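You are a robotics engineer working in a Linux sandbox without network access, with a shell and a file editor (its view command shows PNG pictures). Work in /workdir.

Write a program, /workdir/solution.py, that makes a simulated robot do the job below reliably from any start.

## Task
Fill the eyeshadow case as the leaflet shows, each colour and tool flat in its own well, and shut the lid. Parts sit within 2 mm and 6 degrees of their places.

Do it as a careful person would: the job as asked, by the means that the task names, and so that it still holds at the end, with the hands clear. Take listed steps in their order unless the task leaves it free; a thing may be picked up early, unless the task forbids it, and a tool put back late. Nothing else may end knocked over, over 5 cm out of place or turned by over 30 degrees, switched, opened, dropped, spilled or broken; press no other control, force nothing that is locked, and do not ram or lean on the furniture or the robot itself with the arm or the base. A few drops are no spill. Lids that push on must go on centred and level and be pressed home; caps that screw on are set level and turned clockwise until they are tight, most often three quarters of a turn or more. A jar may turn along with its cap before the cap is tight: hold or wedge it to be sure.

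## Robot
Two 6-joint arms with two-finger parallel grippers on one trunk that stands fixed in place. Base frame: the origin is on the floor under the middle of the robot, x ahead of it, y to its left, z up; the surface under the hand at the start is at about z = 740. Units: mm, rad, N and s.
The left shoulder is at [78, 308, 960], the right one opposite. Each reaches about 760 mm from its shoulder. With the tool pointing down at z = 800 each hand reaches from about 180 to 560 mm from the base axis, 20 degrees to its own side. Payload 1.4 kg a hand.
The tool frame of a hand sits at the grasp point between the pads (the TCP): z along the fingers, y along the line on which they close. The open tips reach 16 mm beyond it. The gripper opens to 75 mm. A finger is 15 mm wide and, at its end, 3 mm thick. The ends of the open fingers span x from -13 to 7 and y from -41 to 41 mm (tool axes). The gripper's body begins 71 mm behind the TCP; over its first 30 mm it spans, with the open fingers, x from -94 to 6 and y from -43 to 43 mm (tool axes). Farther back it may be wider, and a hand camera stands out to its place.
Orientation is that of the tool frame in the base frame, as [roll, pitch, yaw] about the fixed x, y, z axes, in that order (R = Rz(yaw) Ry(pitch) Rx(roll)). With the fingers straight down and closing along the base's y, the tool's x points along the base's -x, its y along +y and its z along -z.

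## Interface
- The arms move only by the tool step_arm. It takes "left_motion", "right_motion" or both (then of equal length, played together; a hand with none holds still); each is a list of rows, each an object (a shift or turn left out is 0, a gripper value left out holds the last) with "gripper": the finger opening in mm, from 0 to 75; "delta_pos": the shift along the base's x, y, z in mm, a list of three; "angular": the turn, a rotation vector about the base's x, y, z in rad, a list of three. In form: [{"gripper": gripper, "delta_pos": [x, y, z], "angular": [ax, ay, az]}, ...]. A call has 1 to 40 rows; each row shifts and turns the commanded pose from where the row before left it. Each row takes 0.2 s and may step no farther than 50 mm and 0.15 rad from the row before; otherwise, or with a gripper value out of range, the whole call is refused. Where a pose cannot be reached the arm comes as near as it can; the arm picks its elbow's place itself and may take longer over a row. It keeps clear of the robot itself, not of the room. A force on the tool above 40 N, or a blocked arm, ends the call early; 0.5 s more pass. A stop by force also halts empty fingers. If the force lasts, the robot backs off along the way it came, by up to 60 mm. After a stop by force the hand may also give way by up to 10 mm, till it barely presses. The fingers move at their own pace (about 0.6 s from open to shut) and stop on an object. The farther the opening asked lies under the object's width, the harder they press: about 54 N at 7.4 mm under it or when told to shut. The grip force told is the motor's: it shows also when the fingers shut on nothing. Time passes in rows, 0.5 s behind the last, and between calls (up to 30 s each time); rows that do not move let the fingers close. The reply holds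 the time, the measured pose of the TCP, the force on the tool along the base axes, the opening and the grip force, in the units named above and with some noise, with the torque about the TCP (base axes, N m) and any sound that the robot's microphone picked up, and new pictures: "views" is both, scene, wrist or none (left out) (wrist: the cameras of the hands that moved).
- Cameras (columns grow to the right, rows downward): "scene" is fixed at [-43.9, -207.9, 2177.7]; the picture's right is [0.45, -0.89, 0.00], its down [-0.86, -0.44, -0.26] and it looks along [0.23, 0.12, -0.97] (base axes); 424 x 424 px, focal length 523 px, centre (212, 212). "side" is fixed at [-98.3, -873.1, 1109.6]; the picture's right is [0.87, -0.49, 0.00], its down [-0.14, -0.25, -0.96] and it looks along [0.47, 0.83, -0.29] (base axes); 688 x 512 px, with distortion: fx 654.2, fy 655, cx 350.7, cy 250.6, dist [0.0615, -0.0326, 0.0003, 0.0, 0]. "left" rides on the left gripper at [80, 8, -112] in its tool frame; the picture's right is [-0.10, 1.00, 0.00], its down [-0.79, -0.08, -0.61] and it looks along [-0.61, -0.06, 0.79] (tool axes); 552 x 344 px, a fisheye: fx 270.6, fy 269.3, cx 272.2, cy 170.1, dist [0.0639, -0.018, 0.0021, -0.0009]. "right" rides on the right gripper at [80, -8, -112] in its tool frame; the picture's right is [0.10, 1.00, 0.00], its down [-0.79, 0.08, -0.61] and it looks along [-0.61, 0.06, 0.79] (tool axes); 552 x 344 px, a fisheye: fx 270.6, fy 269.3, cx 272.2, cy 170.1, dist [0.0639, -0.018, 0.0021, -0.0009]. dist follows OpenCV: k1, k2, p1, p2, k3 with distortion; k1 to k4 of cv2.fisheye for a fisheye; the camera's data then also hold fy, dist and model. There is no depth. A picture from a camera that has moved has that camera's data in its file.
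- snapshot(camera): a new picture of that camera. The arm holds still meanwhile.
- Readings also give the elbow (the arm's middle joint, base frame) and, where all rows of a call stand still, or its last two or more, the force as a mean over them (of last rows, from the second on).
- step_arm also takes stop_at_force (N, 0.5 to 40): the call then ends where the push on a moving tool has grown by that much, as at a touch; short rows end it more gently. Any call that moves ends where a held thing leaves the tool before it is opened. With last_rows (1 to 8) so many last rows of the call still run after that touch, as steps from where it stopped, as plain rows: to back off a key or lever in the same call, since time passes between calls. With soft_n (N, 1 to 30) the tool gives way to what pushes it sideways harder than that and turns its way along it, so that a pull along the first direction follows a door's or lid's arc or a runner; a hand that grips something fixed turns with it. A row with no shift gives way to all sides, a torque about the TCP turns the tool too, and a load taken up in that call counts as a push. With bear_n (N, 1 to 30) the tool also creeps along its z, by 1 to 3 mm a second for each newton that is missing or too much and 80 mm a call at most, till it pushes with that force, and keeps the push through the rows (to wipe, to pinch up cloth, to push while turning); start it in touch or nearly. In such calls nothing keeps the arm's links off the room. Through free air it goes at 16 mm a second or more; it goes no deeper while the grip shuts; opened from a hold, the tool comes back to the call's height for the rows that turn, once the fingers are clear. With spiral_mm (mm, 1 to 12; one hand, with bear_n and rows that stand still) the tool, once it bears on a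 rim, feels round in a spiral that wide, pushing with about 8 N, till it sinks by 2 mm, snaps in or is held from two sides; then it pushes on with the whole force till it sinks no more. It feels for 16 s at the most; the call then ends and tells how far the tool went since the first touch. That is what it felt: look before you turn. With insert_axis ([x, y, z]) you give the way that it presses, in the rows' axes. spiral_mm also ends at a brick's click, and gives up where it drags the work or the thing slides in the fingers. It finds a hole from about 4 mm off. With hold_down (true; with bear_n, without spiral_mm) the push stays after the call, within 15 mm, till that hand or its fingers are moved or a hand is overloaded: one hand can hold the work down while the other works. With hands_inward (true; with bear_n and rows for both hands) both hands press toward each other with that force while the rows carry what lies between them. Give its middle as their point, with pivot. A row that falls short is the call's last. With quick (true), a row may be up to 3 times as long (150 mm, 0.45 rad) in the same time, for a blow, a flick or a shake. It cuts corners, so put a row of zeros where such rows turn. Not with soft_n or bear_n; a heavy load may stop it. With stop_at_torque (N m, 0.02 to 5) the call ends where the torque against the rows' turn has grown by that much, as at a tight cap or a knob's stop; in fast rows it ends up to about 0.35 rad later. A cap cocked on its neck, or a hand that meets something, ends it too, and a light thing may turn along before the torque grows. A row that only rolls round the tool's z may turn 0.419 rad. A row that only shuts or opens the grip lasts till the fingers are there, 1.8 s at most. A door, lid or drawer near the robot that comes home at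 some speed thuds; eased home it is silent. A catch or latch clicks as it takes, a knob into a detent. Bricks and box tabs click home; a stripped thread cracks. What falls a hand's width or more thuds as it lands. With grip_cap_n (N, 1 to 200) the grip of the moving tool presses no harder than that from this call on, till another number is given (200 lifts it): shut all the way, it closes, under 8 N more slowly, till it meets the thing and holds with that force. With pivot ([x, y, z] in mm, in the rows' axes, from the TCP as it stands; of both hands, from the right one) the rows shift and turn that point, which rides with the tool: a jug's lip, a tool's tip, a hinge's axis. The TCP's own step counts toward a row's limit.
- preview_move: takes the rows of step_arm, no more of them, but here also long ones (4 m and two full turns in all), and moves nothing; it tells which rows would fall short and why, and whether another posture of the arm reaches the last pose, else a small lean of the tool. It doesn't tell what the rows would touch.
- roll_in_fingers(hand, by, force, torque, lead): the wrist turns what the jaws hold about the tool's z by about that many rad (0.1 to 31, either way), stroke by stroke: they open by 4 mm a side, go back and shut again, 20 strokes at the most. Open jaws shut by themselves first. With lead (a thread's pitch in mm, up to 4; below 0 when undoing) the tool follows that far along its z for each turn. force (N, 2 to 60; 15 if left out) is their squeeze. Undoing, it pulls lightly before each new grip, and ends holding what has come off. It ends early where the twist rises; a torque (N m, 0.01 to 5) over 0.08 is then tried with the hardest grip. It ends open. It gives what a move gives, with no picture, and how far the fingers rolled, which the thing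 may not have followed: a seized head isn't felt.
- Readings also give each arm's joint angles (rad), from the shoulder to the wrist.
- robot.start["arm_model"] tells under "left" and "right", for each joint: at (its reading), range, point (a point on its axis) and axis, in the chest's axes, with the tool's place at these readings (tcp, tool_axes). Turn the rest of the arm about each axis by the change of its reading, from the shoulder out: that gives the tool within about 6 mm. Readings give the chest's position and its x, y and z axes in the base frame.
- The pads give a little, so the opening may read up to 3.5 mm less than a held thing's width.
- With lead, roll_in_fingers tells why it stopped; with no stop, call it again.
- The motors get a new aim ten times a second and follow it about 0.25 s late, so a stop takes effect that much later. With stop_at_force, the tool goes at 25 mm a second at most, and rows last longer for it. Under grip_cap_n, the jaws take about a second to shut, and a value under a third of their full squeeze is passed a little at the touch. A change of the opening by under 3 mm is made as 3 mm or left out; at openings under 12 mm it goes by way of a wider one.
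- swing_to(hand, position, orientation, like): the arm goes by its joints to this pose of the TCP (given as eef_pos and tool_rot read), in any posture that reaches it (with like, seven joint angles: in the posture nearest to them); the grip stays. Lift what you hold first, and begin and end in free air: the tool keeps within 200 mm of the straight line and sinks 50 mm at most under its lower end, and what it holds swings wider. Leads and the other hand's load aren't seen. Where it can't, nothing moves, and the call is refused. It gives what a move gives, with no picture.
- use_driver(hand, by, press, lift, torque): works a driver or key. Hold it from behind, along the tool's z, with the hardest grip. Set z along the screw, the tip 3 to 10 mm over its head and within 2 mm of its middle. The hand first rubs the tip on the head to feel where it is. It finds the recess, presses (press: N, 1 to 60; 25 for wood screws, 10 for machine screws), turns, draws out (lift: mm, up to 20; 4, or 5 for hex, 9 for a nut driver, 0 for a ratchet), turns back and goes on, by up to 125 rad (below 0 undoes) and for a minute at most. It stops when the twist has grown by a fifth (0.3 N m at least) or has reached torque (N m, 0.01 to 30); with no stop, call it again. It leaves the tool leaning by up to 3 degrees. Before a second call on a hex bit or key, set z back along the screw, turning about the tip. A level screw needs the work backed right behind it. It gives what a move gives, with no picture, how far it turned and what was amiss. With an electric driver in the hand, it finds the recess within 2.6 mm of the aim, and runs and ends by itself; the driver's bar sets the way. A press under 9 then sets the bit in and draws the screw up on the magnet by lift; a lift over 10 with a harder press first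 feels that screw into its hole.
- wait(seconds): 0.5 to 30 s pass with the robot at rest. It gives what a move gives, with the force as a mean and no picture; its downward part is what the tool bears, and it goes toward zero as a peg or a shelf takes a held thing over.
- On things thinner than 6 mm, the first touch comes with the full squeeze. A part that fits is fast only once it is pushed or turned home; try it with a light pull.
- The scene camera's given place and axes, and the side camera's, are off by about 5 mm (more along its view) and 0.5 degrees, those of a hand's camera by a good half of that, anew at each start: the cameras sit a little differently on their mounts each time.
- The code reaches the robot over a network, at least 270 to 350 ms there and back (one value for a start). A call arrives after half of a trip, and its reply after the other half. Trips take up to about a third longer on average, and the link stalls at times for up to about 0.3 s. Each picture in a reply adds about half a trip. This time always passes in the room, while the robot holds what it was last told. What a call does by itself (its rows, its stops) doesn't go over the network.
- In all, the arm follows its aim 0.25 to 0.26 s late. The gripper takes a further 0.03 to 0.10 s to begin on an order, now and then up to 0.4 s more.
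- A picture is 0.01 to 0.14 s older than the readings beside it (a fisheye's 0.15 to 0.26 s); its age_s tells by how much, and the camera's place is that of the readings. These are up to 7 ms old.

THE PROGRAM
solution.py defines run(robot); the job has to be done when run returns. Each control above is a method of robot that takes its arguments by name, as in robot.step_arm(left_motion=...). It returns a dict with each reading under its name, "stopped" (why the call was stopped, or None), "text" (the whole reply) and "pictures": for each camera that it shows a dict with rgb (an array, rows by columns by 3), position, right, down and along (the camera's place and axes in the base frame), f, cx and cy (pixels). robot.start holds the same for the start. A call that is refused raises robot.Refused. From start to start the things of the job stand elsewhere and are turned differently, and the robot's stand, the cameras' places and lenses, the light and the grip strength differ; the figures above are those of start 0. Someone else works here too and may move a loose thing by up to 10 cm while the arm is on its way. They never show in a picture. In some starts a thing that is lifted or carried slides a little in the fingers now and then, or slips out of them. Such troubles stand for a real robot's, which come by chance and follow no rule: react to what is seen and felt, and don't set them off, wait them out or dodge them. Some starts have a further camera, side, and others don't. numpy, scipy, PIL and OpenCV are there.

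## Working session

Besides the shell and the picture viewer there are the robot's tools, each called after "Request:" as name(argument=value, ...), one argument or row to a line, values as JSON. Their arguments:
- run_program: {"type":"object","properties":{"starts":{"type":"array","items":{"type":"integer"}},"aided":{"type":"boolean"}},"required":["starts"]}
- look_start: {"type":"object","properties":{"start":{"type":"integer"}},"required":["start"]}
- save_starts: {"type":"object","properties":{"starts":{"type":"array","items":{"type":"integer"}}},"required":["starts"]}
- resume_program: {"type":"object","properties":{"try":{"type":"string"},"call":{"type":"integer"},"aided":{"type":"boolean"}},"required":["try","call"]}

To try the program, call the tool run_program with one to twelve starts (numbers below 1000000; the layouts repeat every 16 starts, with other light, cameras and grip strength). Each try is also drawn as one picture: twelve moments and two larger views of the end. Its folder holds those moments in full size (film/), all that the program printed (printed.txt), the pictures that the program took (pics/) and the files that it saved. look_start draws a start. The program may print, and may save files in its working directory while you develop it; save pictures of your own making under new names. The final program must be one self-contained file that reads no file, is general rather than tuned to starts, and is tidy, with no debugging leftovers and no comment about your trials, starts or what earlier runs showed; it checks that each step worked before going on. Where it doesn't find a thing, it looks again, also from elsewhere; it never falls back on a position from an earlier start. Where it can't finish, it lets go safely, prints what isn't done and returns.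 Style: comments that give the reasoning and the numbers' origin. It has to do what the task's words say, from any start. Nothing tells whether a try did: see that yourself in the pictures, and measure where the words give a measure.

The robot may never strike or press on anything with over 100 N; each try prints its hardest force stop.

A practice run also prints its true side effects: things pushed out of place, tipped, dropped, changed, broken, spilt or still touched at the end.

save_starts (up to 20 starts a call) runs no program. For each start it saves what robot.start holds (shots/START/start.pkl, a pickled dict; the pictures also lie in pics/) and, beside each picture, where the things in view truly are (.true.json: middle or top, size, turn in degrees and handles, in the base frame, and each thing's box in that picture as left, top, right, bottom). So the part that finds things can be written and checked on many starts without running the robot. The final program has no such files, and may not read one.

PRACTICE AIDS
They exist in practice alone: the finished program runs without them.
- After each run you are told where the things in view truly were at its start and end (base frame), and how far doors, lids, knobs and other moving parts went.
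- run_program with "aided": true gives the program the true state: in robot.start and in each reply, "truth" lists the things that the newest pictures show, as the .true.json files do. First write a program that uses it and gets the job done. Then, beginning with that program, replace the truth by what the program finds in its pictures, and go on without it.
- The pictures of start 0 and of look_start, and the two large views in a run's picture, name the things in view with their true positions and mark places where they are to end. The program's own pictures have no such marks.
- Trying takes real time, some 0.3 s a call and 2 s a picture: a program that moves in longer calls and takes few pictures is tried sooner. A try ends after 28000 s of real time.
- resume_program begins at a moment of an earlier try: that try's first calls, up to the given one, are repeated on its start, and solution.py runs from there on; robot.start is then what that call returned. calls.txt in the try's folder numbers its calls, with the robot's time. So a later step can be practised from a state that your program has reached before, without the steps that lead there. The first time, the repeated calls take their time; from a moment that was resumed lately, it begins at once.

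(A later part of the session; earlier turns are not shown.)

```bash
cd /workdir; cat dev/p9_job.py
```

```text
# ---------------------------------------------------------------- the job

SQUEEZE = 6.0  # mm under a thing's width: some 35 N
OVERSHOOT = 1.3  # mm by which the readings run on when the fingertips press on the ground
# The leaflet's steps: tools and deep pans, then round pans. Of these, the two that look like bare metal go first.
ORDER = sorted(WELL, key=lambda name: (SHAPE[name].round, name not in NEUTRAL))


class Job(Finder):
    def __init__(self, robot):
        super().__init__(robot)
        self.held, self.missed = None, []

    def spots(self, fit):
        return resting_places(self.room, self.arms, case.seat(fit.name)[0] if fit.name in WELL else fit.p, fit)

    def worn(self, arm, p, R):
        """A cost for a pose that has been tried in vain."""
        return 2.0 * sum(a is arm and np.linalg.norm(at - p) < 12 and np.linalg.norm(axes - R) < 0.4 for a, at, axes in self.missed)

    def plan(self, fit, detour):
        """The best grip's cost, that grip, and whether it leads to the well or, costing `detour`, to the board.

        A detour of 0 means that the thing is only to be set aside.
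        """
        spots = self.spots(fit)
        best = (np.inf, None, False)
        for arm in self.arms:
            after = {}
            for grip in sorted(grips(self.room, arm, fit), key=lambda g: g.cost):
                cost = grip.cost + 0.7 * (arm is not self.busy) + self.worn(arm, grip.p, grip.R)
                if cost > best[0]:
                    continue
                # A thing goes straight to its well only if its pose in the fingers can be measured.
                known = detour and grounded(fit) and fit.name in WELL and grip.in_sight(0.05)
                if grip.kind not in after:
                    ways = entries(self.room, grip, fit.name) if known else []
                    after[grip.kind] = (ways[0].cost if ways else np.inf, True)
                    if after[grip.kind][0] > detour and cost + detour < best[0]:
                        aside = lay_downs(self.room, grip, spots, landings(fit))
                        after[grip.kind] = min(after[grip.kind], (aside[0][0] + detour if aside else np.inf, False))
                if cost + after[grip.kind][0] < best[0]:
                    best = (cost + after[grip.kind][0], grip, after[grip.kind][1])
        LOG('plan', fit.name, best[0], best[1] and (best[1].arm.name, best[1].kind, best[1].cost), best[2]) #DEV
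        return best

    def hindrance(self, fit, detour, cost):
        """The loose thing that is most in the way, if a plan on a bare board would cost much less than this."""
        others, self.room.loose = self.room.loose, []
        least, grip, direct = self.plan(fit, detour)
        ways = entries(self.room, grip, fit.name)[:1] if direct else []
        self.room.loose = others
        if grip is None or least > cost - 3.5:
            return None
        hand = np.concatenate([finger_points(grip.width + fit.shape.slack), body_points(grip.width)])
        X = np.concatenate([p + hand @ R.T for p, R in [(grip.p, grip.R)] + [grip.tool(*way.pose()) for way in ways]])
        gaps = [(f.shape.distance(X, f.p, f.R).min(), f) for f in others if np.linalg.norm(f.p - fit.p) > 14]
        gap, other = min(gaps, key=lambda pair: pair[0], default=(np.inf, None))
        return other if gap < 5 else None

    def clear_away(self, other):
        """Set aside a thing that is in the way, or find from near that it was only a gleam. False if it stays."""
        LOG('hindrance', other.name, other.p, other.doubt) #DEV
        fit = self.inspect([other])
        if fit is None or fit.doubt > 4:
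            self.forget((fit or other).p)
            return True
        cost, grip, _ = self.plan(fit, 0)
        if cost > 12 or not self.take(grip, fit, False):
            return False
        self.put_down(fit, fit.name)
        return True

    def shove(self, fit):
        """Push a thing that lies too far off toward the robot. False if there is no way to."""
        for arm in self.arms:
            arm.errors = arm.learnt.copy()
        for _ in range(3):
            ways = [(cost + self.worn(arm, p, R), arm, p, end, R) for arm in self.arms for cost, p, end, R in shoves(self.room, arm, fit)]
            cost, arm, p, end, R = min(ways, key=lambda way: way[0], default=(np.inf,) * 5)
            if cost == np.inf:
                return False
            LOG('shove', cost, fit.p, p, end, R[:, 2], R[:, 1], arm.joints(p, R)[1]) #DEV
            if not self.travel(arm, p + 24 * UP, R, 0):
                continue
            # At full stretch the arm is up to a centimetre off, and may turn out to be short. The picture tells.
            now = follow(self.look(arm), fit.shape, fit.p, fit.R, (18, 10, 6, 3.5, 2.5), np.array([8, 8, 0.1, 1, 1, 5]), support=0.58)
            LOG('shove sight', now and (now.p - fit.p, now.grow, now.support)) #DEV
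            if now:
                arm.shift(now.p - fit.p)
            if arm.effort(p, R) < np.inf:
                break
        self.missed.append((arm, p, R))
        if self.settle(arm, p, R, beyond=1.0) is not None:
            self.scrape(arm, np.linspace(p, end, 9), R)
        LOG('shoved', arm.pose()[0] - end) #DEV
        self.glide(arm, arm.pose()[0] - 8 * unit(end - p) + 28 * UP, R)
        return True

    def sight(self, view, grip, fit):
        """Correct a thing's pose by a picture from the gripping hand, which shares its errors. False if it is gone."""
        (at, axes), shape = grip.found, grip.shape
        if not shape.tool and unit(view.p - at) @ axes[:, 2] < STEEP + 0.03 or not view.shows(view.pixel(at), 12):
            LOG('blind') #DEV
            return True
        # The outline's size tells the height less well than the ground does.
        spread = np.array([5, 5, 0.1, 1, 1, 5]) if fit.flat else np.array([4, 4, 0.7, 3, 3, 3])
        now = follow(view, shape, at, axes, (10, 6, 3.5, 2.5), spread, support=0.58)
        if now is None or not may_be(now, fit.name) and now.doubt < 3:
            LOG('gone', now and now.name) #DEV
            return False
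        turned = turn_of(now.R @ axes.T)
        LOG('sight', at, now.p - at, np.degrees(turned), now.support, now.grow) #DEV
        grip.found = now.p, turn(turned * UP * (not shape.round) if fit.flat else turned) @ axes
        return True

    def reach_round(self, grip, fit, view, touch, deep):
        """Lower the open fingers round a thing, seen in this view, till it is well between their pads.

        Away from the case the arm knows its height only within 5 mm, so it may first `touch` the ground.
        A thing that is not yet meant for its well is held best if the fingers stay that `deep`.
        """
        arm, bias = grip.arm, np.zeros(3)
        # Reaching out, the elbow creeps upward, which takes up to 6 mm from a move down.
        creep = 8 * max(0, grip.R[:, 2] @ heading(arm.bearing(grip.p)))

        def goal(low):
            p, R = grip.tool(*grip.found)
            return p - low * tip_height(p, R, arm.width) * UP, R

        for attempt in range(5):
            low = touch or deep
            p, R = goal(low)
            miss = self.settle(arm, p + bias, R, beyond=7 + creep if touch else (3 + creep / 3) * deep)
            if miss is None:
                return False
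            bias -= 0.5 * (miss + bias) * [1, 1, not low]
            if miss[2] > 8 and attempt:
                return False
            if touch:
                # If it stops that much too early, a finger stands on something.
                touch = miss[2] > 5 + 2 * attempt
                LOG('touch', miss) #DEV
                if not touch:
                    # A wrong height has also shifted what the camera saw aslant.
                    arm.errors[2] += miss[2] + OVERSHOOT
                    arm.place(view)
                    self.sight(view, grip, fit)
                if (not self.sight(self.look(arm), grip, fit) or attempt) and touch:
                    return False
            p, R = goal(deep)
            miss = (arm.pose()[0] - p) @ turn(UP * np.arctan2(-R[0, 1], R[1, 1])) + UP * OVERSHOOT * deep
            LOG('round it', miss) #DEV
            if not touch and (np.abs(miss) < [2.5 - 0.5 * deep, 4, 1.2 if grounded(fit) and not deep else 2]).all() and low == deep:
                return True
        return (np.abs(miss) < [3.5, 4.5, 2]).all()

    def take(self, grip, fit, direct):
        """Close the fingers on a thing and lift it. False if it has moved away, or is not held."""
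        arm, shape, (at, axes) = grip.arm, grip.shape, grip.found
        arm.errors = arm.learnt.copy()
        self.missed.append((arm, grip.p, grip.R))
        back = unit(UP - grip.R[:, 2]) * max(24, shape.hull(at, axes)[:, 2].max() - (grip.p + TIP * grip.R[:, 2])[2] + 14)
        # On a slanting hand the camera hangs low, and has to be raised to see a pan's face.
        eye = grip.p + back + grip.R @ arm.mount()[0]
        lift = next((h * UP for h in range(0, 81, 20) if shape.tool or unit(eye + h * UP - at) @ axes[:, 2] > STEEP + 0.12), 0 * UP)
        if not self.travel(arm, grip.p + back + lift, grip.R, grip.width + shape.slack):
            return False
        view = self.look(arm)
        on_case = case.distance(fit.p) < 0 and self.trim(arm, view)
        if not self.sight(view, grip, fit):
            self.note(view, fit.p, 130)
            return False
        if lift.any():
            self.glide(arm, grip.tool(*grip.found)[0] + back, grip.R)
        touch = grounded(fit) and not on_case
        if not self.reach_round(grip, fit, view, touch, touch and not direct):
            self.glide(arm, grip.p + back, grip.R)
            return False
        self.grip(arm, grip.width - SQUEEZE)
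        LOG('closed', arm.width, arm.squeeze) #DEV
        self.held = grip
        if self.holding():
            grip.hold(*grip.found, *arm.pose())
            self.feel(self.look(arm), np.array([3, 3, 0.2, 5, 5, 2]))
            self.glide(arm, arm.pose()[0] + back, grip.R)
        if not self.holding():
            LOG('NOT HELD', arm.width) #DEV
            self.let_go(shape.slack, back)
            return False
        self.forget(fit.p)
        self.carried.add(fit.name)
        return True

    def holding(self):
        """The pads give, so that the opening reads up to 3.5 mm under the width; empty, they shut by SQUEEZE."""
        return bool(self.held) and -4.2 < self.held.arm.width - self.held.width < 2.5 and self.held.arm.squeeze > 4

    def let_go(self, slack, away):
        arm = self.held.arm
        p, R = arm.pose()
        self.grip(arm, self.held.width + slack)
        self.held = None
        self.glide(arm, p + away, R)

    def feel(self, view, spread):
        """Measure how the thing sits in the fingers. The pads centre it and square it to themselves."""
        grip, shape = self.held, self.held.shape
        normal = unit(grip.axes[:, 2] * [1, 0, 1])
        long = unit(np.cross(np.cross(normal, grip.axes[:, 0]), normal))
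        if not shape.round:
            long = np.array([0, np.sign(long[1]), 0]) if abs(long[1]) > 0.7 else unit(long * [1, 0, 1])
        p, R = grip.arm.pose()
        at, axes = p + R @ (grip.at * [1, 0, 1]), R @ np.c_[long, np.cross(normal, long), normal]
        grip.hold(at, axes, p, R)
        fit = grip.in_sight() and follow(view, shape, at, axes, (10, 6, 3.5, 2.5), spread, support=0.58)
        if fit:
            grip.hold(fit.p, fit.R, p, R)
            LOG('held', grip.at, grip.axes[:, 2], 'moved', fit.p - at, np.degrees(turn_of(fit.R @ axes.T)), 'grow', fit.grow, fit.support) #DEV
        else: #DEV
            LOG('not felt', fit) #DEV

    def slide_in(self, entry, name):
        """Dip the held thing into its well and draw it to the wall. False if it does not get there."""
        grip, arm, bias, beyond = self.held, self.held.arm, np.zeros(3), 2.0

        def off():
            """From where it should end: the least and the most way onward to the walls, aside and up."""
            # A picture tells depth least well; what seems to be under the well's floor is nearer to the camera.
            (at, axes), eye = grip.thing(), arm.camera(arm.q)[0]
            sunk = max(0, WELL_Z - grip.shape.hull(at, axes)[:, 2].min())
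            d = (at + sunk * (eye - at) / (eye - at)[2] - entry.pose()[0]) @ case.R
            LOG('   off', entry.walls @ d, d @ np.cross(UP, entry.ahead), d[2], 'sunk', sunk, np.degrees(turn_of(grip.thing()[1] @ entry.pose()[1].T)), 'tips', tip_height(*arm.pose(), grip.width)) #DEV
            return (entry.walls @ d).min(), (entry.walls @ d).max(), abs(d @ np.cross(UP, entry.ahead)), d[2]

        drawn = 0
        for _ in range(5):
            p, R = grip.tool(*entry.pose(SHORT))
            miss = self.settle(arm, p + bias, R, beyond)
            if miss is None or not self.holding():
                return False
            bias -= 0.5 * (miss + bias) * [1, 1, 0]
            least, most, aside, up = off()
            if least < -8.5 or most > 0.5 or aside > 2.5 or up > 2.2:
                beyond = min(beyond + 0.7 * max(up, 0), 7)
                continue
            # Under load the links give, so that the readings run ahead: a picture has to tell how far it has come.
            for pull in (2.5, 3.5, 4.5):
                (at, axes), before = grip.thing(), least
                self.drag(arm, at - HEIGHT * axes[:, 2], (entry.pose(-1.5)[0] - at) * [1, 1, 0], 1.2, pull)
                off() #DEV
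                view = self.look(arm)
                if not self.holding():
                    return False
                if self.trim(arm, view, name):
                    self.feel(view, np.array([1, 1, 0.5, 4, 4, 2]))
                least, most, aside, up = off()
                # It is at the wall, or so near and so firmly stopped that the rest is the picture's error.
                if least > -0.3 or least > -2 and least < before + 0.4 and pull > 3:
                    break
            drawn += 1
            if least > -1 - 1.5 * drawn and most < 2 + drawn and aside < 2 + 0.5 * drawn:
                return True
        return False

    def insert(self, name):
        """Carry the held thing to its well and leave it there. False if it is lost or does not go in."""
        grip, arm = self.held, self.held.arm
        for _ in range(3):
            ways = entries(self.room, grip, name)
            if not ways:
                return False
            p, R = grip.tool(*ways[0].pose(SHORT))
            if not self.travel(arm, p + 17 * UP, R) and self.holding():
                continue
            view = self.holding() and self.look(arm)
            if not self.holding():
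                return False
            if not self.trim(arm, view, name):
                self.find_case(arm)
                continue
            # What slides in the fingers slides mostly down.
            self.feel(view, np.array([0.7, 0.7, 2, 5, 5, 2]))
            ways[0].suit(grip)
            LOG('entry', name, ways[0].cost, ways[0].headroom, ways[0].ahead, np.degrees(np.arccos(ways[0].axes[2, 2]))) #DEV
            if self.slide_in(ways[0], name):
                self.let_go(10, 26 * UP)
                return True
            if not self.holding():
                return False
        return False

    def put_down(self, fit, name):
        """Set the held thing on a free spot of the board, face up if the hand can turn that far."""
        grip, arm = self.held, self.held.arm
        self.glide(arm, arm.pose()[0] + UP * max(0, 32 - arm.pose()[0][2]), arm.pose()[1])
        fit.flat = False
        ways = lay_downs(self.room, grip, self.spots(fit), landings(fit), most=80)
        if not ways:
            raise Stuck(f"there is no room to set the {fit.name} down")
        _, at, axes = ways[0]
        p, R = grip.tool(at, axes)
        LOG('put down', at, axes[:, 2], ways[0][0]) #DEV
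        self.travel(arm, p + 24 * UP, R)
        if self.holding():
            self.settle(arm, p, R, beyond=4.0)
            self.expect(fit, name, *grip.thing())
        self.let_go(12, 34 * unit(UP - arm.pose()[1][:, 2]))

    def release(self):
        """Set down what is held right where the hand is."""
        if self.held:
            p, R = self.held.arm.pose()
            X = np.concatenate([p + finger_points(self.held.width) @ R.T, self.held.shape.hull(*self.held.thing())])
            self.settle(self.held.arm, p - UP * (X[:, 2] - ground(X)).min(), R, beyond=2.0)
            self.let_go(12, 34 * UP)

    def fill(self, name):
        last, detour = np.array([60, 240 if SHAPE[name].round else -260, BOARD_Z]), 6.0
        for _ in range(10):
            fit = self.find(name, last)
            last = fit.p
            # What looks like metal while it leans may well be the white or the grey: laid flat, it will show.
            if name in NEUTRAL and 0.26 < fit.tilt < 1.3:
                fit.name = name
            LOG('found', fit.name, fit.p, fit.R[:, 2], fit.floor, fit.flat, fit.doubt) #DEV
            if np.linalg.norm(fit.p - case.seat(name)[0]) < 3 and self.sits(self.busy, fit.sights[-1].view, name):
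                return
            cost, grip, direct = self.plan(fit, detour)
            for _ in range(4):
                other = cost > 4.5 and self.hindrance(fit, detour, cost)
                if not other or not self.clear_away(other):
                    break
                cost, grip, direct = self.plan(fit, detour)
            if (grip is None or grip.cost > 3) and fit.flat and self.shove(fit):
                continue
            if grip is None:
                raise Stuck(f"no hand can take the {name}")
            if not self.take(grip, fit, direct):
                continue
            if direct and self.insert(name):
                if self.sits(grip.arm, self.look(grip.arm), name):
                    return
                LOG('NOT SEATED', name) #DEV
                last = case.seat(name)[0]
                continue
            if self.holding():
                detour += 6 * grounded(fit)
                self.put_down(fit, name)
            else:
                LOG('LOST', grip.arm.pose()[0], grip.arm.width) #DEV
                self.let_go(grip.shape.slack, 20 * UP)
            last = grip.arm.pose()[0] * [1, 1, 0]
            self.note(self.look(grip.arm), last, 60)
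        raise Stuck(f"the {name} does not go into its well")

    def check(self):
        """Look once more at each well that counts as filled: later work may have disturbed it."""
        view = None
        for name in sorted(self.room.filled, key=lambda name: WELL[name][1]):
            seat = case.seat(name)[0]
            if view is None or np.linalg.norm(view.p - seat) > 215 or not seated(self.trim(self.busy, view, name), name):
                view = self.look_at(self.nearer_arm(seat), seat, 160, opening=75)
            self.room.filled.remove(name)
            if not self.sits(self.busy, view, name):
                LOG('CHECK FAILED', name) #DEV

    def raise_lid(self, arm):
        """Take the lid between open fingers at its side and swing it till it leans forward, where its hinge holds it."""
        out, way = case.R[:, 1] * arm.side, sweep(arm)[1]
        p, R = way[0]
        if self.travel(arm, p - 45 * R[:, 2] + 20 * out, R, STRADDLE) and self.glide(arm, p, R):
            LOG('straddles', arm.pose()[0] - p, self.reply[arm.name + '_contact_force']) #DEV
            if globals().get('LIDPICS'): self.look(arm) #DEV
            self.send(arm, arm.paced([arm.nearest(*pose) for pose in way[1:]], 12), still=2, learn=0)
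        LOG('swept', arm.pose()[0] - way[-1][0], self.reply[arm.name + '_contact_force']) #DEV
        # The rubber pad would drag lid and case along, so it first backs off the lid.
        p, R = arm.pose()
        self.glide(arm, p + 22 * case.R[:, 0], R, 8)
        LOG('backed', arm.pose()[0] - p, self.reply[arm.name + '_contact_force']) #DEV
        if globals().get('LIDPICS'): self.look(arm) #DEV
        self.glide(arm, p + 22 * case.R[:, 0] + 50 * out + 15 * UP, R, 10)

    def press_lid(self, arm):
        """Follow the lid down with shut fingers and press it home. They come down where no pan or tool is under it."""
        def over(angle, lift=0.0):
            # While the lid is high, a slanting hand only clears its edge if the tips are near that edge.
            radial = (135 + 12 * np.sin(angle)) * np.array([-np.cos(angle), 0, np.sin(angle)])
            tip = case.pose(HINGE + radial + [0, 42.3 * arm.side, lift], SEATED)[0]
            poses = [tool_axes(arm.bearing(tip), rad(pitch)) for pitch in range(65, -1, -5)]
            return min(((tip - TIP * R[:, 2], R) for R in poses), key=lambda pose: arm.effort(*pose))

        arm.opening, behind = 0.0, rad(104)
        p, R = over(behind, 55)
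        self.send(arm, arm.paced([arm.nearest(np.r_[arm.pose()[0][:2], p[2]], R), arm.nearest(p, R), arm.nearest(*over(behind))], 35), still=1)
        self.send(arm, arm.paced([arm.nearest(*over(angle)) for angle in np.linspace(behind, rad(8), 12)[1:]], 10), still=1, learn=0)
        # The arm gives 2.5 mm for each newton, so this presses with some 12 N.
        p, R = over(0.0)
        self.send(arm, arm.paced([arm.nearest(p - 25 * UP, R)], 5), still=2, learn=0)
        height = (arm.pose()[0] + TIP * arm.pose()[1][:, 2])[2]
        LOG('pressed', height, self.clicked, self.reply[arm.name + '_contact_force']) #DEV
        self.glide(arm, p + 45 * UP, R)
        return height

    def shut(self):
        """True once the lid has clicked home, or bears the fingertips at its shut height of 10 mm."""
        self.clicked = False
        for arm in sorted(self.arms, key=lambda arm: sweep(arm)[0]) * 2:
            arm.errors = arm.learnt.copy()
            if not self.trim(arm, self.look_at(arm, case.pose([0, 60 * arm.side, 0], SEATED)[0], 200, opening=60)):
                self.find_case(arm)
            self.raise_lid(arm)
            if 7.5 < self.press_lid(arm) < 13 or self.clicked:
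                self.room.lid_open = False
                return True
        return False

    def do(self):
        self.set_up()
        for _ in range(3):
            for name in ORDER:
                try:
                    if name not in self.room.filled:
                        self.fill(name)
                        LOG('DONE', name) #DEV
                except Stuck as why:
                    print(why)
                    LOG('FAILED', name, why) #DEV
                    self.release()
            self.check()
            if len(self.room.filled) == len(WELL):
                break
        else:
            raise Stuck("the lid stays open, since these are not in their wells: " + ", ".join(n for n in WELL if n not in self.room.filled))
        if not self.shut():
            raise Stuck("the lid is not shut")


def run(robot):
    job = Job(robot)
    try:
        job.do()
        print("The case is filled and shut.")
    except (Stuck, robot.Refused) as why:
        print("Not done:", why)
        job.release()
    if job.busy:
        job.park(job.busy)
```

```bash
cd /workdir; cat dev/p3_arm.py
```

```text
# ---------------------------------------------------------------- an arm and its camera

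class Arm:
    """An arm's readings and what has been learnt of where it truly is.

    The unknowns, with their likely size: the case's place and yaw as this arm sees it, the zero errors of five
    joints (the swivel's is part of the case's place), the sag of three, and the camera's shift and turn on its
    mount. Angles are in 0.01 rad, so that all are of one order.
    """
    SPREAD = np.array([15, 15, 4, 5] + [2, 2, 4, 4, 4] + [1, 1, 1] + [2.5] * 3 + [0.4] * 3)
    PLAY = np.array([2.5, 0, 0, 0, 1.5, 1.5]) * 1e-3
    FRICTION = np.array([7, 16, 15, 13, 9, 9]) * 1e-3  # rad by which each joint trails its aim
    STIFFNESS = np.array([75, 75, 75, 10, 10, 10]) * 1e3  # N mm per rad between aim and joint
    # The readings give the camera's place only roughly rounded; this is their mean (place, turn in degrees).
    MOUNT = {"left": ([80.1, 7.9, -112.8], [-28.43, -31.38, 91.77]),
             "right": ([80.0, -7.9, -112.9], [-30.56, -27.72, 81.10])}

    def __init__(self, name, start):
        self.name, self.side = name, 1 if name == "left" else -1
        self.chain = Chain(start["arm_model"][name], np.array(start["chest position"]), np.array(start["chest axes"]))
        self.origin, self.yaw = np.zeros(3), 0.0
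        self.errors = np.zeros(len(self.SPREAD))
        self.learnt = self.errors.copy()
        self.board, self.lens = np.full(3, 128.0), None  # the board's colour as last seen, and any one view
        self.lag = np.array([-self.FRICTION, self.FRICTION])
        self.motors = None
        self.read(start)
        self.command, self.opening = self.chain.forward(self.q), min(self.width, 75.0)
        self.adrift = True  # the robot's own idea of the command may differ by some millimetres
        self.steps = 0  # rows since the two were last made to agree
        self.refused = []  # postures that the robot would not take

    def read(self, reply):
        R = Rotation.from_euler("xyz", reply[self.name + "_tool_rot"]).as_matrix()
        motors = self.chain.inverse(np.array(reply[self.name + "_eef_pos"], float), R)[0]
        # A link stays behind until its motor has crossed the play.
        self.q = motors if self.motors is None else np.clip(self.q, motors - self.PLAY, motors + self.PLAY)
        self.motors = motors
        self.width, self.squeeze = float(reply[self.name + "_grip_width"]), float(reply[self.name + "_grip_force"])

    def bend(self, q, errors):
        """True less read joint angles: the zero errors, and sag that grows with each link's lever."""
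        links = np.cumsum(((q - self.chain.at) * self.chain.sense + self.chain.zero)[1:4])
        levers = np.cumsum((np.sin(links) * [0.5, 0.5, 0.5])[::-1])[::-1]
        return 0.01 * np.r_[0, errors[4:7] + errors[9:12] * levers, errors[7:9]]

    def pose(self, q=None, errors=None):
        """The tool's true place and axes."""
        q, errors = self.q if q is None else q, self.errors if errors is None else errors
        p, R = self.chain.forward(q + self.bend(q, errors))
        back = turn([0, 0, -self.yaw - 0.01 * errors[3]])
        return back @ (p - self.origin - errors[:3]), back @ R

    def joints(self, p, R):
        """The readings at which the tool has this pose, and the reach to spare there."""
        forth = turn([0, 0, self.yaw + 0.01 * self.errors[3]])
        q, spare = self.chain.inverse(forth @ p + self.origin + self.errors[:3], forth @ R)
        return q - self.bend(q - self.bend(q, self.errors), self.errors), spare

    def mount(self, errors=None):
        errors = self.errors if errors is None else errors
        place, turned = self.MOUNT[self.name]
        return place + errors[12:15], turn(0.01 * errors[15:18]) @ turn(rad(turned))

    def camera(self, q, errors=None):
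        (p, R), (place, axes) = self.pose(q, errors), self.mount(errors)
        return p + R @ place, R @ axes

    def view(self, picture):
        """A picture just taken, with its camera's true place and the gripper masked."""
        view = View(picture)
        view.q, view.width = self.q.copy(), self.width
        self.place(view)
        board = board_colour(view)
        view.board = self.board = self.board if board is None else board
        return view

    def place(self, view, margin=3):
        view.p, view.R = self.camera(view.q)
        view.hidden[:] = 0
        shapes = [np.array([[7, y, z] for y in (-48, 0, 48) for z in (-100, -57)])]
        for side in (-1, 1):
            inner, outer, rear, knee, heel, pad = finger_corners(view.width, side)
            down = np.array([0, side * 7, -18])
            shapes += [[inner, outer, rear, knee, (rear + pad) / 2],
                       [knee, (rear + pad) / 2, pad, pad + [-20, 0, -22], heel, heel + down, heel + [0, 0, -50]]]
        for shape in shapes:
            uv = view.pixel(np.array(shape), *self.mount())
            cv2.fillConvexPoly(view.hidden, cv2.convexHull(np.round(uv).astype(np.int32)), 1)
        view.hidden = cv2.dilate(view.hidden, np.ones((2 * margin + 1,) * 2, np.uint8))

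    def calibrate(self, case_views, finger_views, reaches):
        """Fit the unknowns to the case's outline and to the fingers' own; gives the share of the first that fits."""
        for reach in reaches:
            fingers, cases = [], []
            for view in finger_views:
                view.p, view.R = self.mount()
                view.hidden[:] = 0
                fingers.append((view, *find_steps(view, finger_outline(view.width), min(reach, 3))))
            for view in case_views:
                self.place(view)
                cases.append((view, *find_steps(view, case_outline(view.p), reach)))

            def misfit(errors):
                # The joints' play blurs the case's evidence, the fingers' is sharp: it is weighted fourfold.
                mount = self.mount(errors)
                return np.concatenate(
                    [((v.pixel(X, *self.camera(v.q, errors)) - uv) * n).sum(1) for v, X, uv, n in cases]
                    + [4 * ((v.pixel(X, *mount) - uv) * n).sum(1) for v, X, uv, n in fingers])

            self.errors = solve(misfit, self.errors, self.SPREAD, 4.0, max(1.5, reach / 4), rounds=1)
        hits = (np.abs(misfit(self.errors)[:sum(len(c[1]) for c in cases)]) < 1.5).sum()
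        return hits / max(1, sum(v.shows(v.pixel(case_outline(v.p)[:, 0]), 6).sum() for v in case_views))

    def trim(self, view, empty):
        """Fit the case's place, and the arm's last errors, to the edges of the case and of these wells in one picture.

        Gives the view relative to the case, or None if the case is not about there.
        """
        spread = np.array([3, 3, 1.5, 0.8, 0.15, 0.15, 0.45, 0.45, 0.25])

        def state(x):
            return case.p + np.r_[x[:2], 0], case.R @ turn(0.01 * x[2] * UP), self.learnt + np.r_[0, 0, x[3], 0, x[4:], np.zeros(9)]

        def eye(x):
            at, axes, errors = state(x)
            p, R = self.camera(view.q, errors)
            return (p - at) @ axes, axes.T @ R

        def attempt(reaches):
            x = np.zeros(len(spread))
            for reach in reaches:
                near.p, near.R = eye(x)
                edge = np.concatenate([case_outline(near.p)] + [well_outline(near.p, name) for name in empty if reach < 4])
                X, uv, n = find_steps(near, edge, reach)
                x = solve(lambda x: ((near.pixel(X, *eye(x)) - uv) * n).sum(1), x, spread, 1.0, max(0.5, reach / 6), rounds=1)
            hits = (np.abs(((near.pixel(X, *eye(x)) - uv) * n).sum(1)) < 1).sum()
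            return hits / max(near.shows(near.pixel(edge[:, 0]), 6).sum(), 30), x

        # A wide search may lock on to the bright things just inside the edge, a narrow one may miss the edge.
        near = copy.copy(view)
        support, x = max(map(attempt, ((5, 3, 2.5), (8, 5, 3, 2.5), (14, 7, 3, 2.5))), key=lambda found: found[0])
        near.p, near.R = eye(x)
        LOG('trim', x, support) #DEV
        if support < 0.5:
            return None
        case.p, case.R, self.errors = state(x)
        view.p, view.R = self.camera(view.q)
        return near

    def base(self):
        return turn([0, 0, -self.yaw - 0.01 * self.errors[3]]) @ (self.chain.base - self.origin - self.errors[:3])

    def bearing(self, p):
        return np.arctan2(*(p - self.base())[1::-1])

    def leeway(self, q):
        """How far the hand is from where the robot, going by its readings, would refuse to take it.

        That is the plate on which the arms stand, their swivels and the post between them (sizes by preview_move).
        """
        p, R = self.chain.forward(q)
        x, y, z = (p + HAND @ R.T).T
        bx, by, bz = self.chain.base
        plate = outside(np.c_[x - bx, z - bz], np.array([-300, -300]), np.array([116, -58]))
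        return min(plate.min(), np.hypot(x - bx, np.abs(y) - abs(by)).min() - 80, np.hypot(x, y).min() - 50)

    def effort(self, p, R):
        """How awkward a pose is: infinite out of reach, growing near the ends of the reach and of the joints."""
        q, spare = self.joints(p, R)
        room = np.minimum(q - self.chain.range[:, 0], self.chain.range[:, 1] - q).min()
        if spare < 2 or room < 0.06 or any(np.abs(q - bad).max() < 0.1 for bad in self.refused):
            return np.inf
        leeway = self.leeway(q) if (turn(self.yaw * UP) @ p + self.origin)[0] < 380 else np.inf
        ends = np.maximum(0, 1 - np.array([spare / 40, room / 0.4, leeway / 30])) ** 2 @ [5, 3, 6]
        return ends + 0.15 * q[5] ** 2 + (np.arccos(np.clip(-R[2, 2], -1, 1)) / 0.6) ** 2 if leeway > 7 else np.inf

    def nearest(self, p, R):
        """Joints for a pose, drawn in toward the base as far as the reach demands."""
        for _ in range(4):
            q, spare = self.joints(p, R)
            if spare >= 1.5:
                break
            p = p - (2 - spare) * 1.1 * heading(self.bearing(p))
        return np.clip(q, self.chain.range[:, 0] + 0.03, self.chain.range[:, 1] - 0.03)

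    def lead(self, change, share=1.0):
        """How far beyond a goal the aim must lie for friction to let each joint get there."""
        return share * np.where(change > 0, self.lag[1] + self.PLAY, self.lag[0] - self.PLAY) * np.tanh(np.abs(change) / 0.002)

    def levers(self, point):
        """How a point that rides with the tool moves with each joint, in mm per rad."""
        p, R = self.pose()
        moved = [self.pose(self.q + 1e-4 * e) for e in np.eye(6)]
        return np.array([at + axes @ ((point - p) @ R) - point for at, axes in moved]) / 1e-4

    def rows(self, aims, opening):
        """Pairs of a row of step_arm and the pose that it commands, along these aims and within a row's limits.

        The robot drops steps of a small fraction of a millimetre, so these are saved up for a later row.
        """
        low = self.chain.range[:, 0] + [0.02, 0.02, 0.06, 0.02, 0.02, 0.02]
        last, (at, axes), pairs = self.aim, self.command, []
        for goal in np.clip(aims, low, self.chain.range[:, 1] - 0.02):
            p, R = self.chain.forward(goal)
            count = max(np.linalg.norm(p - at) / 47, np.linalg.norm(turn_of(R @ axes.T)) / 0.14)
            for last in np.linspace(last, goal, 2 if count <= 1 else int(1.5 * count) + 2)[1:]:
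                p, R = self.chain.forward(last)
                shift, turned = (p - at).round(1), turn_of(R @ axes.T).round(3)
                shift, turned = shift * (np.abs(shift).max() > 0.45), turned * (np.abs(turned).max() > 0.0025)
                at, axes = at + shift, turn(turned) @ axes
                pairs.append(({"delta_pos": shift.tolist(), "angular": turned.tolist(), "gripper": opening}, (at, axes)))
        return pairs

    @property
    def aim(self):
        return self.chain.inverse(*self.command)[0]

    def paced(self, corners, speed):
        """Aims along a polygon in joint space, starting and ending gently; `speed` is the top one in mm a row."""
        fine = np.concatenate([np.linspace(a, b, 8, endpoint=False) for a, b in zip([self.aim, *corners], corners)] + [corners[-1:]])
        poses = [self.chain.forward(q) for q in fine]
        steps = [max(np.linalg.norm(b[0] - a[0]) / speed, np.linalg.norm(turn_of(b[1] @ a[1].T)) / min(0.13, speed / 150), 1e-6)
                 for a, b in zip(poses, poses[1:])]
        # Near full stretch a small shift takes a large turn of the elbow, which would set the arm swinging.
        way = np.r_[0, np.cumsum(np.maximum(steps, np.abs(np.diff(fine[:, 2])) * 200 / speed))]
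        count = int(np.ceil(way[-1] + min(3, 2 * np.sqrt(way[-1]))))
        pace = np.minimum(np.minimum(np.arange(count), np.arange(count)[::-1]) + 0.5, 3)
        marks = np.cumsum(pace) / pace.sum() * way[-1]
        return np.array([np.interp(marks, way, joint) for joint in fine.T]).T

    def find_fingers(self, view):
        """Slide the mount till the fingers' outline lies on that in the picture, then fit it."""
        edge, best = finger_outline(view.width), (-np.inf, None)
        for dx in np.arange(-9, 9.1, 1.5):
            for dy in np.arange(-8, 8.1):
                self.errors[12:14] = dx, dy
                view.p, view.R = self.mount()
                uv, n = across(view, edge)
                contrast = view.sample(view.grey, uv + 2 * n) - view.sample(view.grey, uv - 2 * n)
                best = max(best, (np.minimum(contrast, 40).sum(), (dx, dy)))
        self.errors[12:14] = best[1]
        self.calibrate([], [view], (3, 3))

    def find_case(self, view, span):
        """Shift and turn the case till its outline has dark inside and light outside."""
        self.place(view, 6)
        outline = [(cv2.GaussianBlur(view.grey, (0, 0), 2), case_outline(view.p)[::2])]
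        shift, yaw, _ = match(view, outline, around(0, span, 4), around(0, span, 4), around(0, span / 400, 0.02), 5)
        self.shift(shift)
        self.errors[3] += 100 * yaw

    def shift(self, by):
        """Allow for the camera's seeing things off by so much from where they are."""
        self.errors[:3] += turn([0, 0, self.yaw + 0.01 * self.errors[3]]) @ by
```

```bash
cd /workdir; cat dev/p7_plan.py; cat dev/e_far.py; cat dev/build.py
```

```text
# ---------------------------------------------------------------- choosing grips and places

STEEP = 0.45  # a pan's face is measured only if the cosine of the view on it is over this


def axes_from(y, z):
    return np.c_[np.cross(y, z), y, z]


class Grip:
    """A tool pose (p, R) that takes a thing at the pose `found`, and the thing's width and pose in the fingers."""

    def __init__(self, arm, shape, found, p, R, width, cost, kind):
        self.arm, self.shape, self.found, self.p, self.R = arm, shape, found, p, R
        self.width, self.cost, self.kind = width, cost, kind
        self.hold(*found, p, R)

    def hold(self, at, axes, p, R):
        self.at, self.axes = (at - p) @ R, R.T @ axes

    def tool(self, at, axes):
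        """The tool's pose when the thing has this one."""
        R = axes @ self.axes.T
        return at - R @ self.at, R

    def in_sight(self, margin=0.0):
        """Whether the hand's camera can measure the thing in the fingers."""
        return self.shape.tool or unit(self.arm.mount()[0] - self.at) @ self.axes[:, 2] > STEEP + margin

    def thing(self):
        """The thing's pose now."""
        p, R = self.arm.pose()
        return p + R @ self.at, R @ self.axes


def grounded(fit):
    """Whether a thing lies about level on firm ground, so that the fingertips can feel for its height."""
    return fit.tilt < 0.26 and fit.floor <= 0


def bite(fit, at, normal, R, width):
    """Where the tool, turned so, gets the most of a thing's side between its pads: the place, and a cost."""
    middle = at - normal * HEIGHT / 2
    down = unit(-UP + R[2, 1] * R[:, 1])
    points = np.concatenate([finger_points(width), finger_points(width + fit.shape.slack)]) @ R.T
    starts = middle - R @ [1, 0, TIP] + np.arange(-7, 7.1)[:, None] * np.cross(down, R[:, 1])
    X = starts[:, None] + points
    if grounded(fit):
        gap, limit = 0.5, ((X - at) @ normal + HEIGHT - fit.shape.bare).min(1) / -(down @ normal)
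    else:
        gap, limit = 2, 2 if fit.flat else 4
    deepest = np.minimum((X[..., 2] - ground(X, 2) - gap).min(1) / -down[2], limit)
    places = starts + deepest[:, None] * down
    x, _, z = np.moveaxis((middle + np.arange(-4, 4.1)[:, None] * normal - places[:, None]) @ R, -1, 0)
    # How far points up the thing's side lie within the pad, whose rear edge slants by 48 degrees.
    depth = np.minimum.reduce([TIP - z, 6.2 - x, 0.74 * (x + 4.3) + 0.67 * (TIP - z)])
    held = np.clip(0.4 + depth / 3, 0, 1).sum(1) - 0.01 * np.abs(x[:, 4] - 1)
    if fit.shape.tool and fit.floor != WELL_Z:
        held -= 2 * np.maximum(2.3 - depth[:, 4], 0)
    best = held.argmax()
    # The arm may be off by 5 mm and more, enough to put a finger on an edge of the board or the case.
    X = places[best] + points
    edgy = sum(((X[:, 2] - ground(X, grow) < -1) & (ground(X, grow) > ground(X, 2))).any() for grow in (4, 6, 8, 10)) * grounded(fit)
    return places[best], np.inf if held[best] < 1.8 else 0.4 * max(0, 7 - 1.5 * grounded(fit) - held[best]) ** 2 + edgy


def grips(room, arm, fit):
    """All ways for an arm to take a thing by two opposite sides."""
    shape = fit.shape
    if shape.tool:
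        # A round handle can be taken with any lean about its axis.
        frames = [fit.R @ turn([lean, 0, 0]) for lean in rad([0, 9, -9, 17, -17, 24, -24, 30, -30, 36, -36])]
        sides = [(axes, way * axes[:, 1], HEIGHT, way) for axes in frames for way in (-1, 1)]
        pitches = [0, 12, 24, 35, -12, -24]
    else:
        spin = arm.bearing(fit.p) - np.arctan2(fit.R[1, 0], fit.R[0, 0]) if shape.round and fit.flat else 0.0
        count = 24 if shape.round else 4
        sides = [(fit.R, fit.R @ heading(spin + 2 * np.pi * k / count), 2 * shape.half[k % 2], 0 if shape.round else k)
                 for k in range(count)]
        pitches = [0, 7, 14, 21, 27, 33, 38, 43, 47, 50, -10, -20, -30, -38] if fit.tilt < 0.26 else np.arange(-140, 141, 10)
    for axes, y, width, kind in sides:
        at = fit.p + (axes[:, 2] - fit.R[:, 2]) * HEIGHT / 2
        for pitch in pitches:
            R = axes_from(y, turn(-y * rad(pitch)) @ -axes[:, 2])
            if R[2, 2] > -0.5 or abs(y[2]) > 0.6 or arm.effort(at - R[:, 2] * TIP - 8 * heading(arm.bearing(at)), R) == np.inf:
                continue
            p, cost = bite(fit, at, axes[:, 2], R, width)
            cost += arm.effort(p, R)
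            if cost < np.inf:
                cost += room.crowding(p, R, width + shape.slack, fit.p, low=True)
            if cost < np.inf:
                yield Grip(arm, shape, (at, axes), p, R, width, cost, (kind, pitch))


def lowest(shape, at, axes, z):
    """The place `at`, raised or lowered till the thing's lowest point is at height z."""
    return at + UP * (z - shape.hull(at, axes)[:, 2].min())


class Entry:
    """A way into a well, which leaves a thing only 0.9 mm of play: less than the arm's scatter.

    So the thing comes down tilted by `slope` and some mm short, where its low edge cannot miss the well, and is
    then drawn `ahead` till that edge meets the wall. Let go there, it drops in. All is relative to the case.
    """

    def __init__(self, grip, name, level, slope, walls):
        self.axes, self.walls, self.ahead = turn(np.cross(UP, slope)) @ level, np.array(walls), unit(sum(walls))
        self.at = lowest(grip.shape, WELL[name] + HEIGHT * self.axes[:, 2], self.axes, 0.0)
        self.suit(grip)
        # The pads' rubber does not slide on the case, so the fingertips should stay clear of it.
        self.cost = 0.6 * max(0, 5.2 - self.headroom) ** 2 + 4 * np.linalg.norm(slope) if self.headroom > 2 else np.inf

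    def suit(self, grip):
        """The edge dips till the fingertips meet the case, or the thing's underside the rim."""
        p, R = grip.tool(self.at, self.axes)
        self.headroom = (p + finger_points(grip.width) @ R.T)[:, 2].min()
        self.dip = min(self.headroom, 3.5)

    def pose(self, short=0.0):
        return case.pose(self.at - short * self.ahead - self.dip * UP, self.axes)


SHORT = 4.2


def entries(room, grip, name):
    """Ways to bring a held thing into its well, best first."""
    shape, arm, seat, found = grip.shape, grip.arm, case.seat(name)[0], []
    closing = grip.axes[1]
    if shape.round:
        spins = arm.bearing(seat) - np.arctan2(case.R[1, 0], case.R[0, 0]) + rad([0, -20, 20, -45, 45, -70, 70, -90, 90])
        ways = [(turn(UP * (spin + np.pi / 2 - np.arctan2(closing[1], closing[0]))), [rad(a) * heading(spin) * way for a in (13, 16, 19)],
                 [heading(spin) * way]) for spin in spins for way in (-1, 1)]
    elif shape.tool:
        ways = [(SEATED, [-rad(a) * SEATED[:, 0] for a in (7, 9, 11, 13, 15)], [-SEATED[:, 0]])]
    else:
        # A corner goes first. The drop from finger to finger is the smaller one, as it lowers a fingertip.
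        drops = [np.where(np.abs(closing[:2]) > 0.7, 3.0, drop) / (2 * shape.half) for drop in (4.5, 6.0, 7.5)]
        ways = [(level, [level[:, :2] @ (drop * (a, b)) for drop in drops], [a * level[:, 0], b * level[:, 1]])
                for level in (SEATED, SEATED.T) for a in (-1, 1) for b in (-1, 1)]
    for level, slopes, walls in ways:
        entry = min((Entry(grip, name, level, slope, walls) for slope in slopes), key=lambda e: e.cost)
        entry.cost += arm.effort(*grip.tool(*entry.pose())) if entry.cost < np.inf else 0
        found.append(entry)
    best = np.inf
    for entry in sorted(found, key=lambda e: e.cost):
        entry.cost += np.inf if entry.cost >= best else max(
            room.crowding(*grip.tool(*entry.pose(short)), grip.width + slack, seat, low=True) for short, slack in ((SHORT, 0), (0, 10)))
        best = min(best, entry.cost)
    return sorted((e for e in found if e.cost < np.inf), key=lambda e: e.cost)


def resting_places(room, arms, goal, fit):
    """Free spots on the board for a thing, and their cost by how well one arm reaches both them and the goal."""
    x, y = np.meshgrid(np.arange(-82, 171, 21.0), np.arange(-315, 316, 21.0))
    X = np.stack([x.ravel(), y.ravel(), np.full(x.size, BOARD_Z + HEIGHT)], 1)
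    size = fit.shape.half[0] if fit.shape.round else np.linalg.norm(fit.shape.half)
    gap = np.minimum.reduce([room.gap(X, fit.p), case.distance(X), 10 - outside(X, *BOARD)]) - size
    far = np.min([np.maximum(np.linalg.norm((X - a.base())[:, :2], axis=1), np.linalg.norm((goal - a.base())[:2])) for a in arms], 0)
    cost = (np.maximum(far - 470, 0) / 70) ** 2 + np.linalg.norm(X - fit.p, axis=1) / 300 + 3 * np.maximum(0, 1 - gap / 35) ** 2
    return X[gap > 12], cost[gap > 12]


def landings(fit):
    """The tilts of a thing's seen side at which it may be let go, each with a cost.

    Up to 45 degrees it falls flat. A pan that lies face down cannot be turned that far in one go, since the hand
    only swings through some 90 degrees over the board; it is first stood on its rim, where it has 18 degrees' grace.
    So is, at need, a pan that stands where the hand has no room to lean.
    """
    back = fit.name == "metal"
    flat = [(180 * back + tilt, (tilt / 20) ** 2) for tilt in ([0] if fit.flat and not back else [0, 15, -15, 30, -30, 45, -45])]
    extra = 5 if back and fit.tilt < 1.3 else 14
    upright = [(way * tilt, extra + ((tilt - 90) / 7) ** 2) for way in (-1, 1) for tilt in (80, 85, 90)]
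    return flat + upright * int(back or fit.tilt > 0.9)


def lay_downs(room, grip, spots, tilts, most=4):
    """Ways to set a held thing down on the board with one of these tilts, best first: (cost, its place, its axes).

    Of the free spots the best four are tried, or up to `most` if those won't do.
    """
    arm, shape, found = grip.arm, grip.shape, []
    places, costs = spots
    reach = np.linalg.norm((places - arm.base())[:, :2], axis=1)
    normal = grip.axes[:, 2]
    for tilt, extra in tilts:
        # The thing's normal lies in the plane of the pads; the tool's pitch sets its tilt.
        pitch = wrap(np.arctan2(-normal[0], -normal[2]) + rad(tilt))
        if not rad(-48) < pitch < rad(54):
            continue
        middle = 380 + 160 * np.sin(pitch)
        for tried, k in enumerate(np.argsort(costs + (np.maximum(np.abs(reach - middle) - 100, 0) / 50) ** 2)[:most]):
            if tried >= 4 and any(f[0] < np.inf for f in found):
                break
            for yaw in arm.bearing(places[k]) + rad([0, -45, 45, -90, 90]):
                axes = tool_axes(yaw, pitch) @ grip.axes
                at = lowest(shape, places[k], axes, BOARD_Z)
                p, R = grip.tool(at, axes)
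                drop = max(0, BOARD_Z + 0.5 - (p + finger_points(grip.width) @ R.T)[:, 2].min())
                cost = costs[k] + 0.5 * arm.effort(p, R) + 0.3 * drop + extra
                if cost < min(f[0] for f in found + [(np.inf,)]):
                    found.append((cost + room.crowding(p + drop * UP, R, grip.width + 12, at, low=True), at + drop * UP, axes))
    return sorted((f for f in found if f[0] < np.inf), key=lambda f: f[0])


def shoves(room, arm, fit):
    """Ways to push a flat thing that lies too far off for a grip: (cost, the tool's places at both ends, its axes).

    A push is worth as much as it eases the grip. The farthest things can only be pushed aslant, from their side.
    """
    size, lengths = np.linalg.norm(fit.shape.corners, axis=1).max(), np.arange(0, 81, 5.0)
    # The edges of the shut fingers over their last 30 mm.
    edges = np.array([[x, side * (2.8 + 0.155 * up), TIP - up] for up in range(30) for x in (6.2, -4.3 - 0.74 * up) for side in (-1, 1)])

    def free(start, way):
        """The lengths by which it can slide from there."""
        X = start + lengths[1:, None] * way
        # What it nearly touches already may stay that near; fingers need room beside it in the end.
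        clear = (ground(X, size) <= fit.floor) & (ground(X) >= fit.floor) & (X[:, 0] > min(fit.p[0] - 1, BOARD[0, 0]))
        clear &= room.gap(X, fit.p) > min(size + 6, room.gap(fit.p[None], fit.p)[0] - 1)
        return lengths[:np.argmin(np.r_[clear, False]) + 1]

    def trouble(shift):
        """The best grip's cost there. If there is none, how far off it is, and less if a next push can draw it in."""
        moved, others = copy.copy(fit), copy.copy(room)
        moved.p, others.loose = fit.p + shift, [f for f in room.loose if np.linalg.norm(f.p - fit.p) > 14]
        remote = np.linalg.norm((moved.p - arm.base())[:2]) - 0.7 * free(moved.p, -heading(arm.bearing(moved.p)))[-1]
        return min([grip.cost for grip in grips(others, arm, moved)] + [14]) + max(0, remote - 600) / 10

    bearing, now = arm.bearing(fit.p), trouble(np.zeros(3))
    for way in map(heading, bearing + np.pi + rad([0, -22, 22, -45, 45, -60, 60, -72, 72, -82, 82, -90, 90])):
        aside, starts = np.cross(UP, way), []
        for pitch in rad([20, 30, 38, 44, 48, 51, 53, 55, 57, 58.5]):
            # A flat face of the fingers, their front or a back, stands square to the push.
            z = tool_axes(bearing, pitch)[:, 2]
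            face = unit(way - UP * (way @ z) / z[2])
            for R in (axes_from(y, z) for y in (face, -face, np.cross(z, face))):
                # Of that face only the strip below the thing's top can push. Its middle has to meet the thing, or
                # rather a point nearer to the hand, lest the thing get away round the tips.
                X = edges @ R.T
                X = X[X[:, 2] < X[:, 2].min() + HEIGHT]
                strip = (X @ aside)[X @ way > (X @ way).max() - 1.5]
                # If the reach is short, a face that overhangs may come down on the thing's far edge and drag it by that.
                for gap in (6, 1, -4, -9, -13, -17) if face[2] < -0.7 else (6,):
                    p = fit.p - way * (size + gap + (X @ way).max()) - aside * ((strip.min() + strip.max()) / 2 - 2 * z @ aside)
                    p[2] = fit.floor - X[:, 2].min()
                    cost = arm.effort(p, R) + 0.2 * max(0, 16 - np.ptp(strip)) + 0.25 * (6 - gap)
                    starts += [(cost, p, R, gap)] * int(cost < np.inf and tip_height(p, R, 0) > -0.5)
        gains = [(trouble(length * way) - now + 0.015 * length, length) for length in free(fit.p, way)[:1:-2] if starts]
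        for gain, length in sorted(gains)[:2]:
            for cost, p, R, gap in starts if gain < -1 else ():
                # The rubbing finger ends some 7 mm behind its aim.
                end = p + (length + gap + 7) * way
                if tip_height(end, R, 0) > -0.5:
                    crowding = max(room.crowding(at, R, 0, fit.p, low=True) for at in np.linspace(p, end, 4))
                    yield gain + cost + crowding + 0.3 * arm.effort(end, R), p, end, R


def tip_height(p, R, width):
    """How far the fingers are from the ground under them."""
    X = p + finger_points(width) @ R.T
    return (X[:, 2] - ground(X)).min()


STRADDLE = 60.0  # the opening round the lid's side, which is 8 mm deep with its skirt


def straddle(arm, angle, radius, ahead):
    """A tool pose with a finger on either face of the lid, coming in over the lid's side edge.

    The fingers point inward, `ahead`, and the more down the lower the lid is, so that the hand stays off the board.
    They roll only three quarters as far as the lid turns, which keeps the wrist within its range.
    """
    share = angle / LID_OPEN
    z = unit([ahead + 0.2 * share, -arm.side, 0.55 * share - 0.95])
    rolled = np.pi / 2 + 0.75 * (angle - np.pi / 2)
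    across_lid = arm.side * np.array([np.sin(rolled), 0, np.cos(rolled)])
    R = axes_from(unit(np.cross(np.cross(z, across_lid), z)), z)
    # Both tips are 18 mm or more inside the edge, and the lid's plane runs midway between the fingers' ends.
    inset = 18 + abs(R[1, 1]) * STRADDLE / 2
    p = HINGE + radius * np.array([-np.cos(angle), 0, np.sin(angle)]) + [0, arm.side * (CASE[1] - inset / 2), 0]
    return case.pose(p + z * (inset / 2 / abs(z[1]) - TIP), R)


def sweep(arm):
    """The cost and the poses of a swing of the lid till it leans forward. A far lid is taken nearer to its hinge."""
    ways = [[straddle(arm, angle, radius, ahead) for angle in np.linspace(LID_OPEN, rad(end), 11)]
            for radius, ahead, end in ((120, 0.4, 54), (120, 0.7, 52), (105, 0.7, 48))]
    return min(((max(arm.effort(*pose) for pose in way) + 0.1 * k, way) for k, way in enumerate(ways)), key=lambda pair: pair[0])
CAP=560
def experiment(robot):
    j=Job(robot); station_only(j,[0]); arm=j.arms[0]; j.arms=[arm]
    n=which(robot); name={10:'purple',2:'yellow',13:'grey',1:'purple',11:'grey'}.get(n,'purple')
    def stop(fit,name): raise KeyboardInterrupt
    j.put_down=stop; j.insert=lambda name: stop(0,0)
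    try: j.fill(name); LOG('DONE',name)
    except Stuck as why: LOG('FAILED',name,why); j.release()
import glob,sys,re,os
os.chdir(os.path.dirname(os.path.abspath(__file__)))
src=''.join(open(f).read() for f in sorted(glob.glob('p[0-9]_*.py')))
if 'final' in sys.argv: src=''.join(l for l in src.splitlines(True) if '#DEV' not in l)
else: src+=open('devtail.py').read()+''.join(open(f).read() for f in sys.argv[1:])
compile(src,'s','exec'); open('../solution.py','w').write(src); print(len(src.splitlines()),'lines')
```

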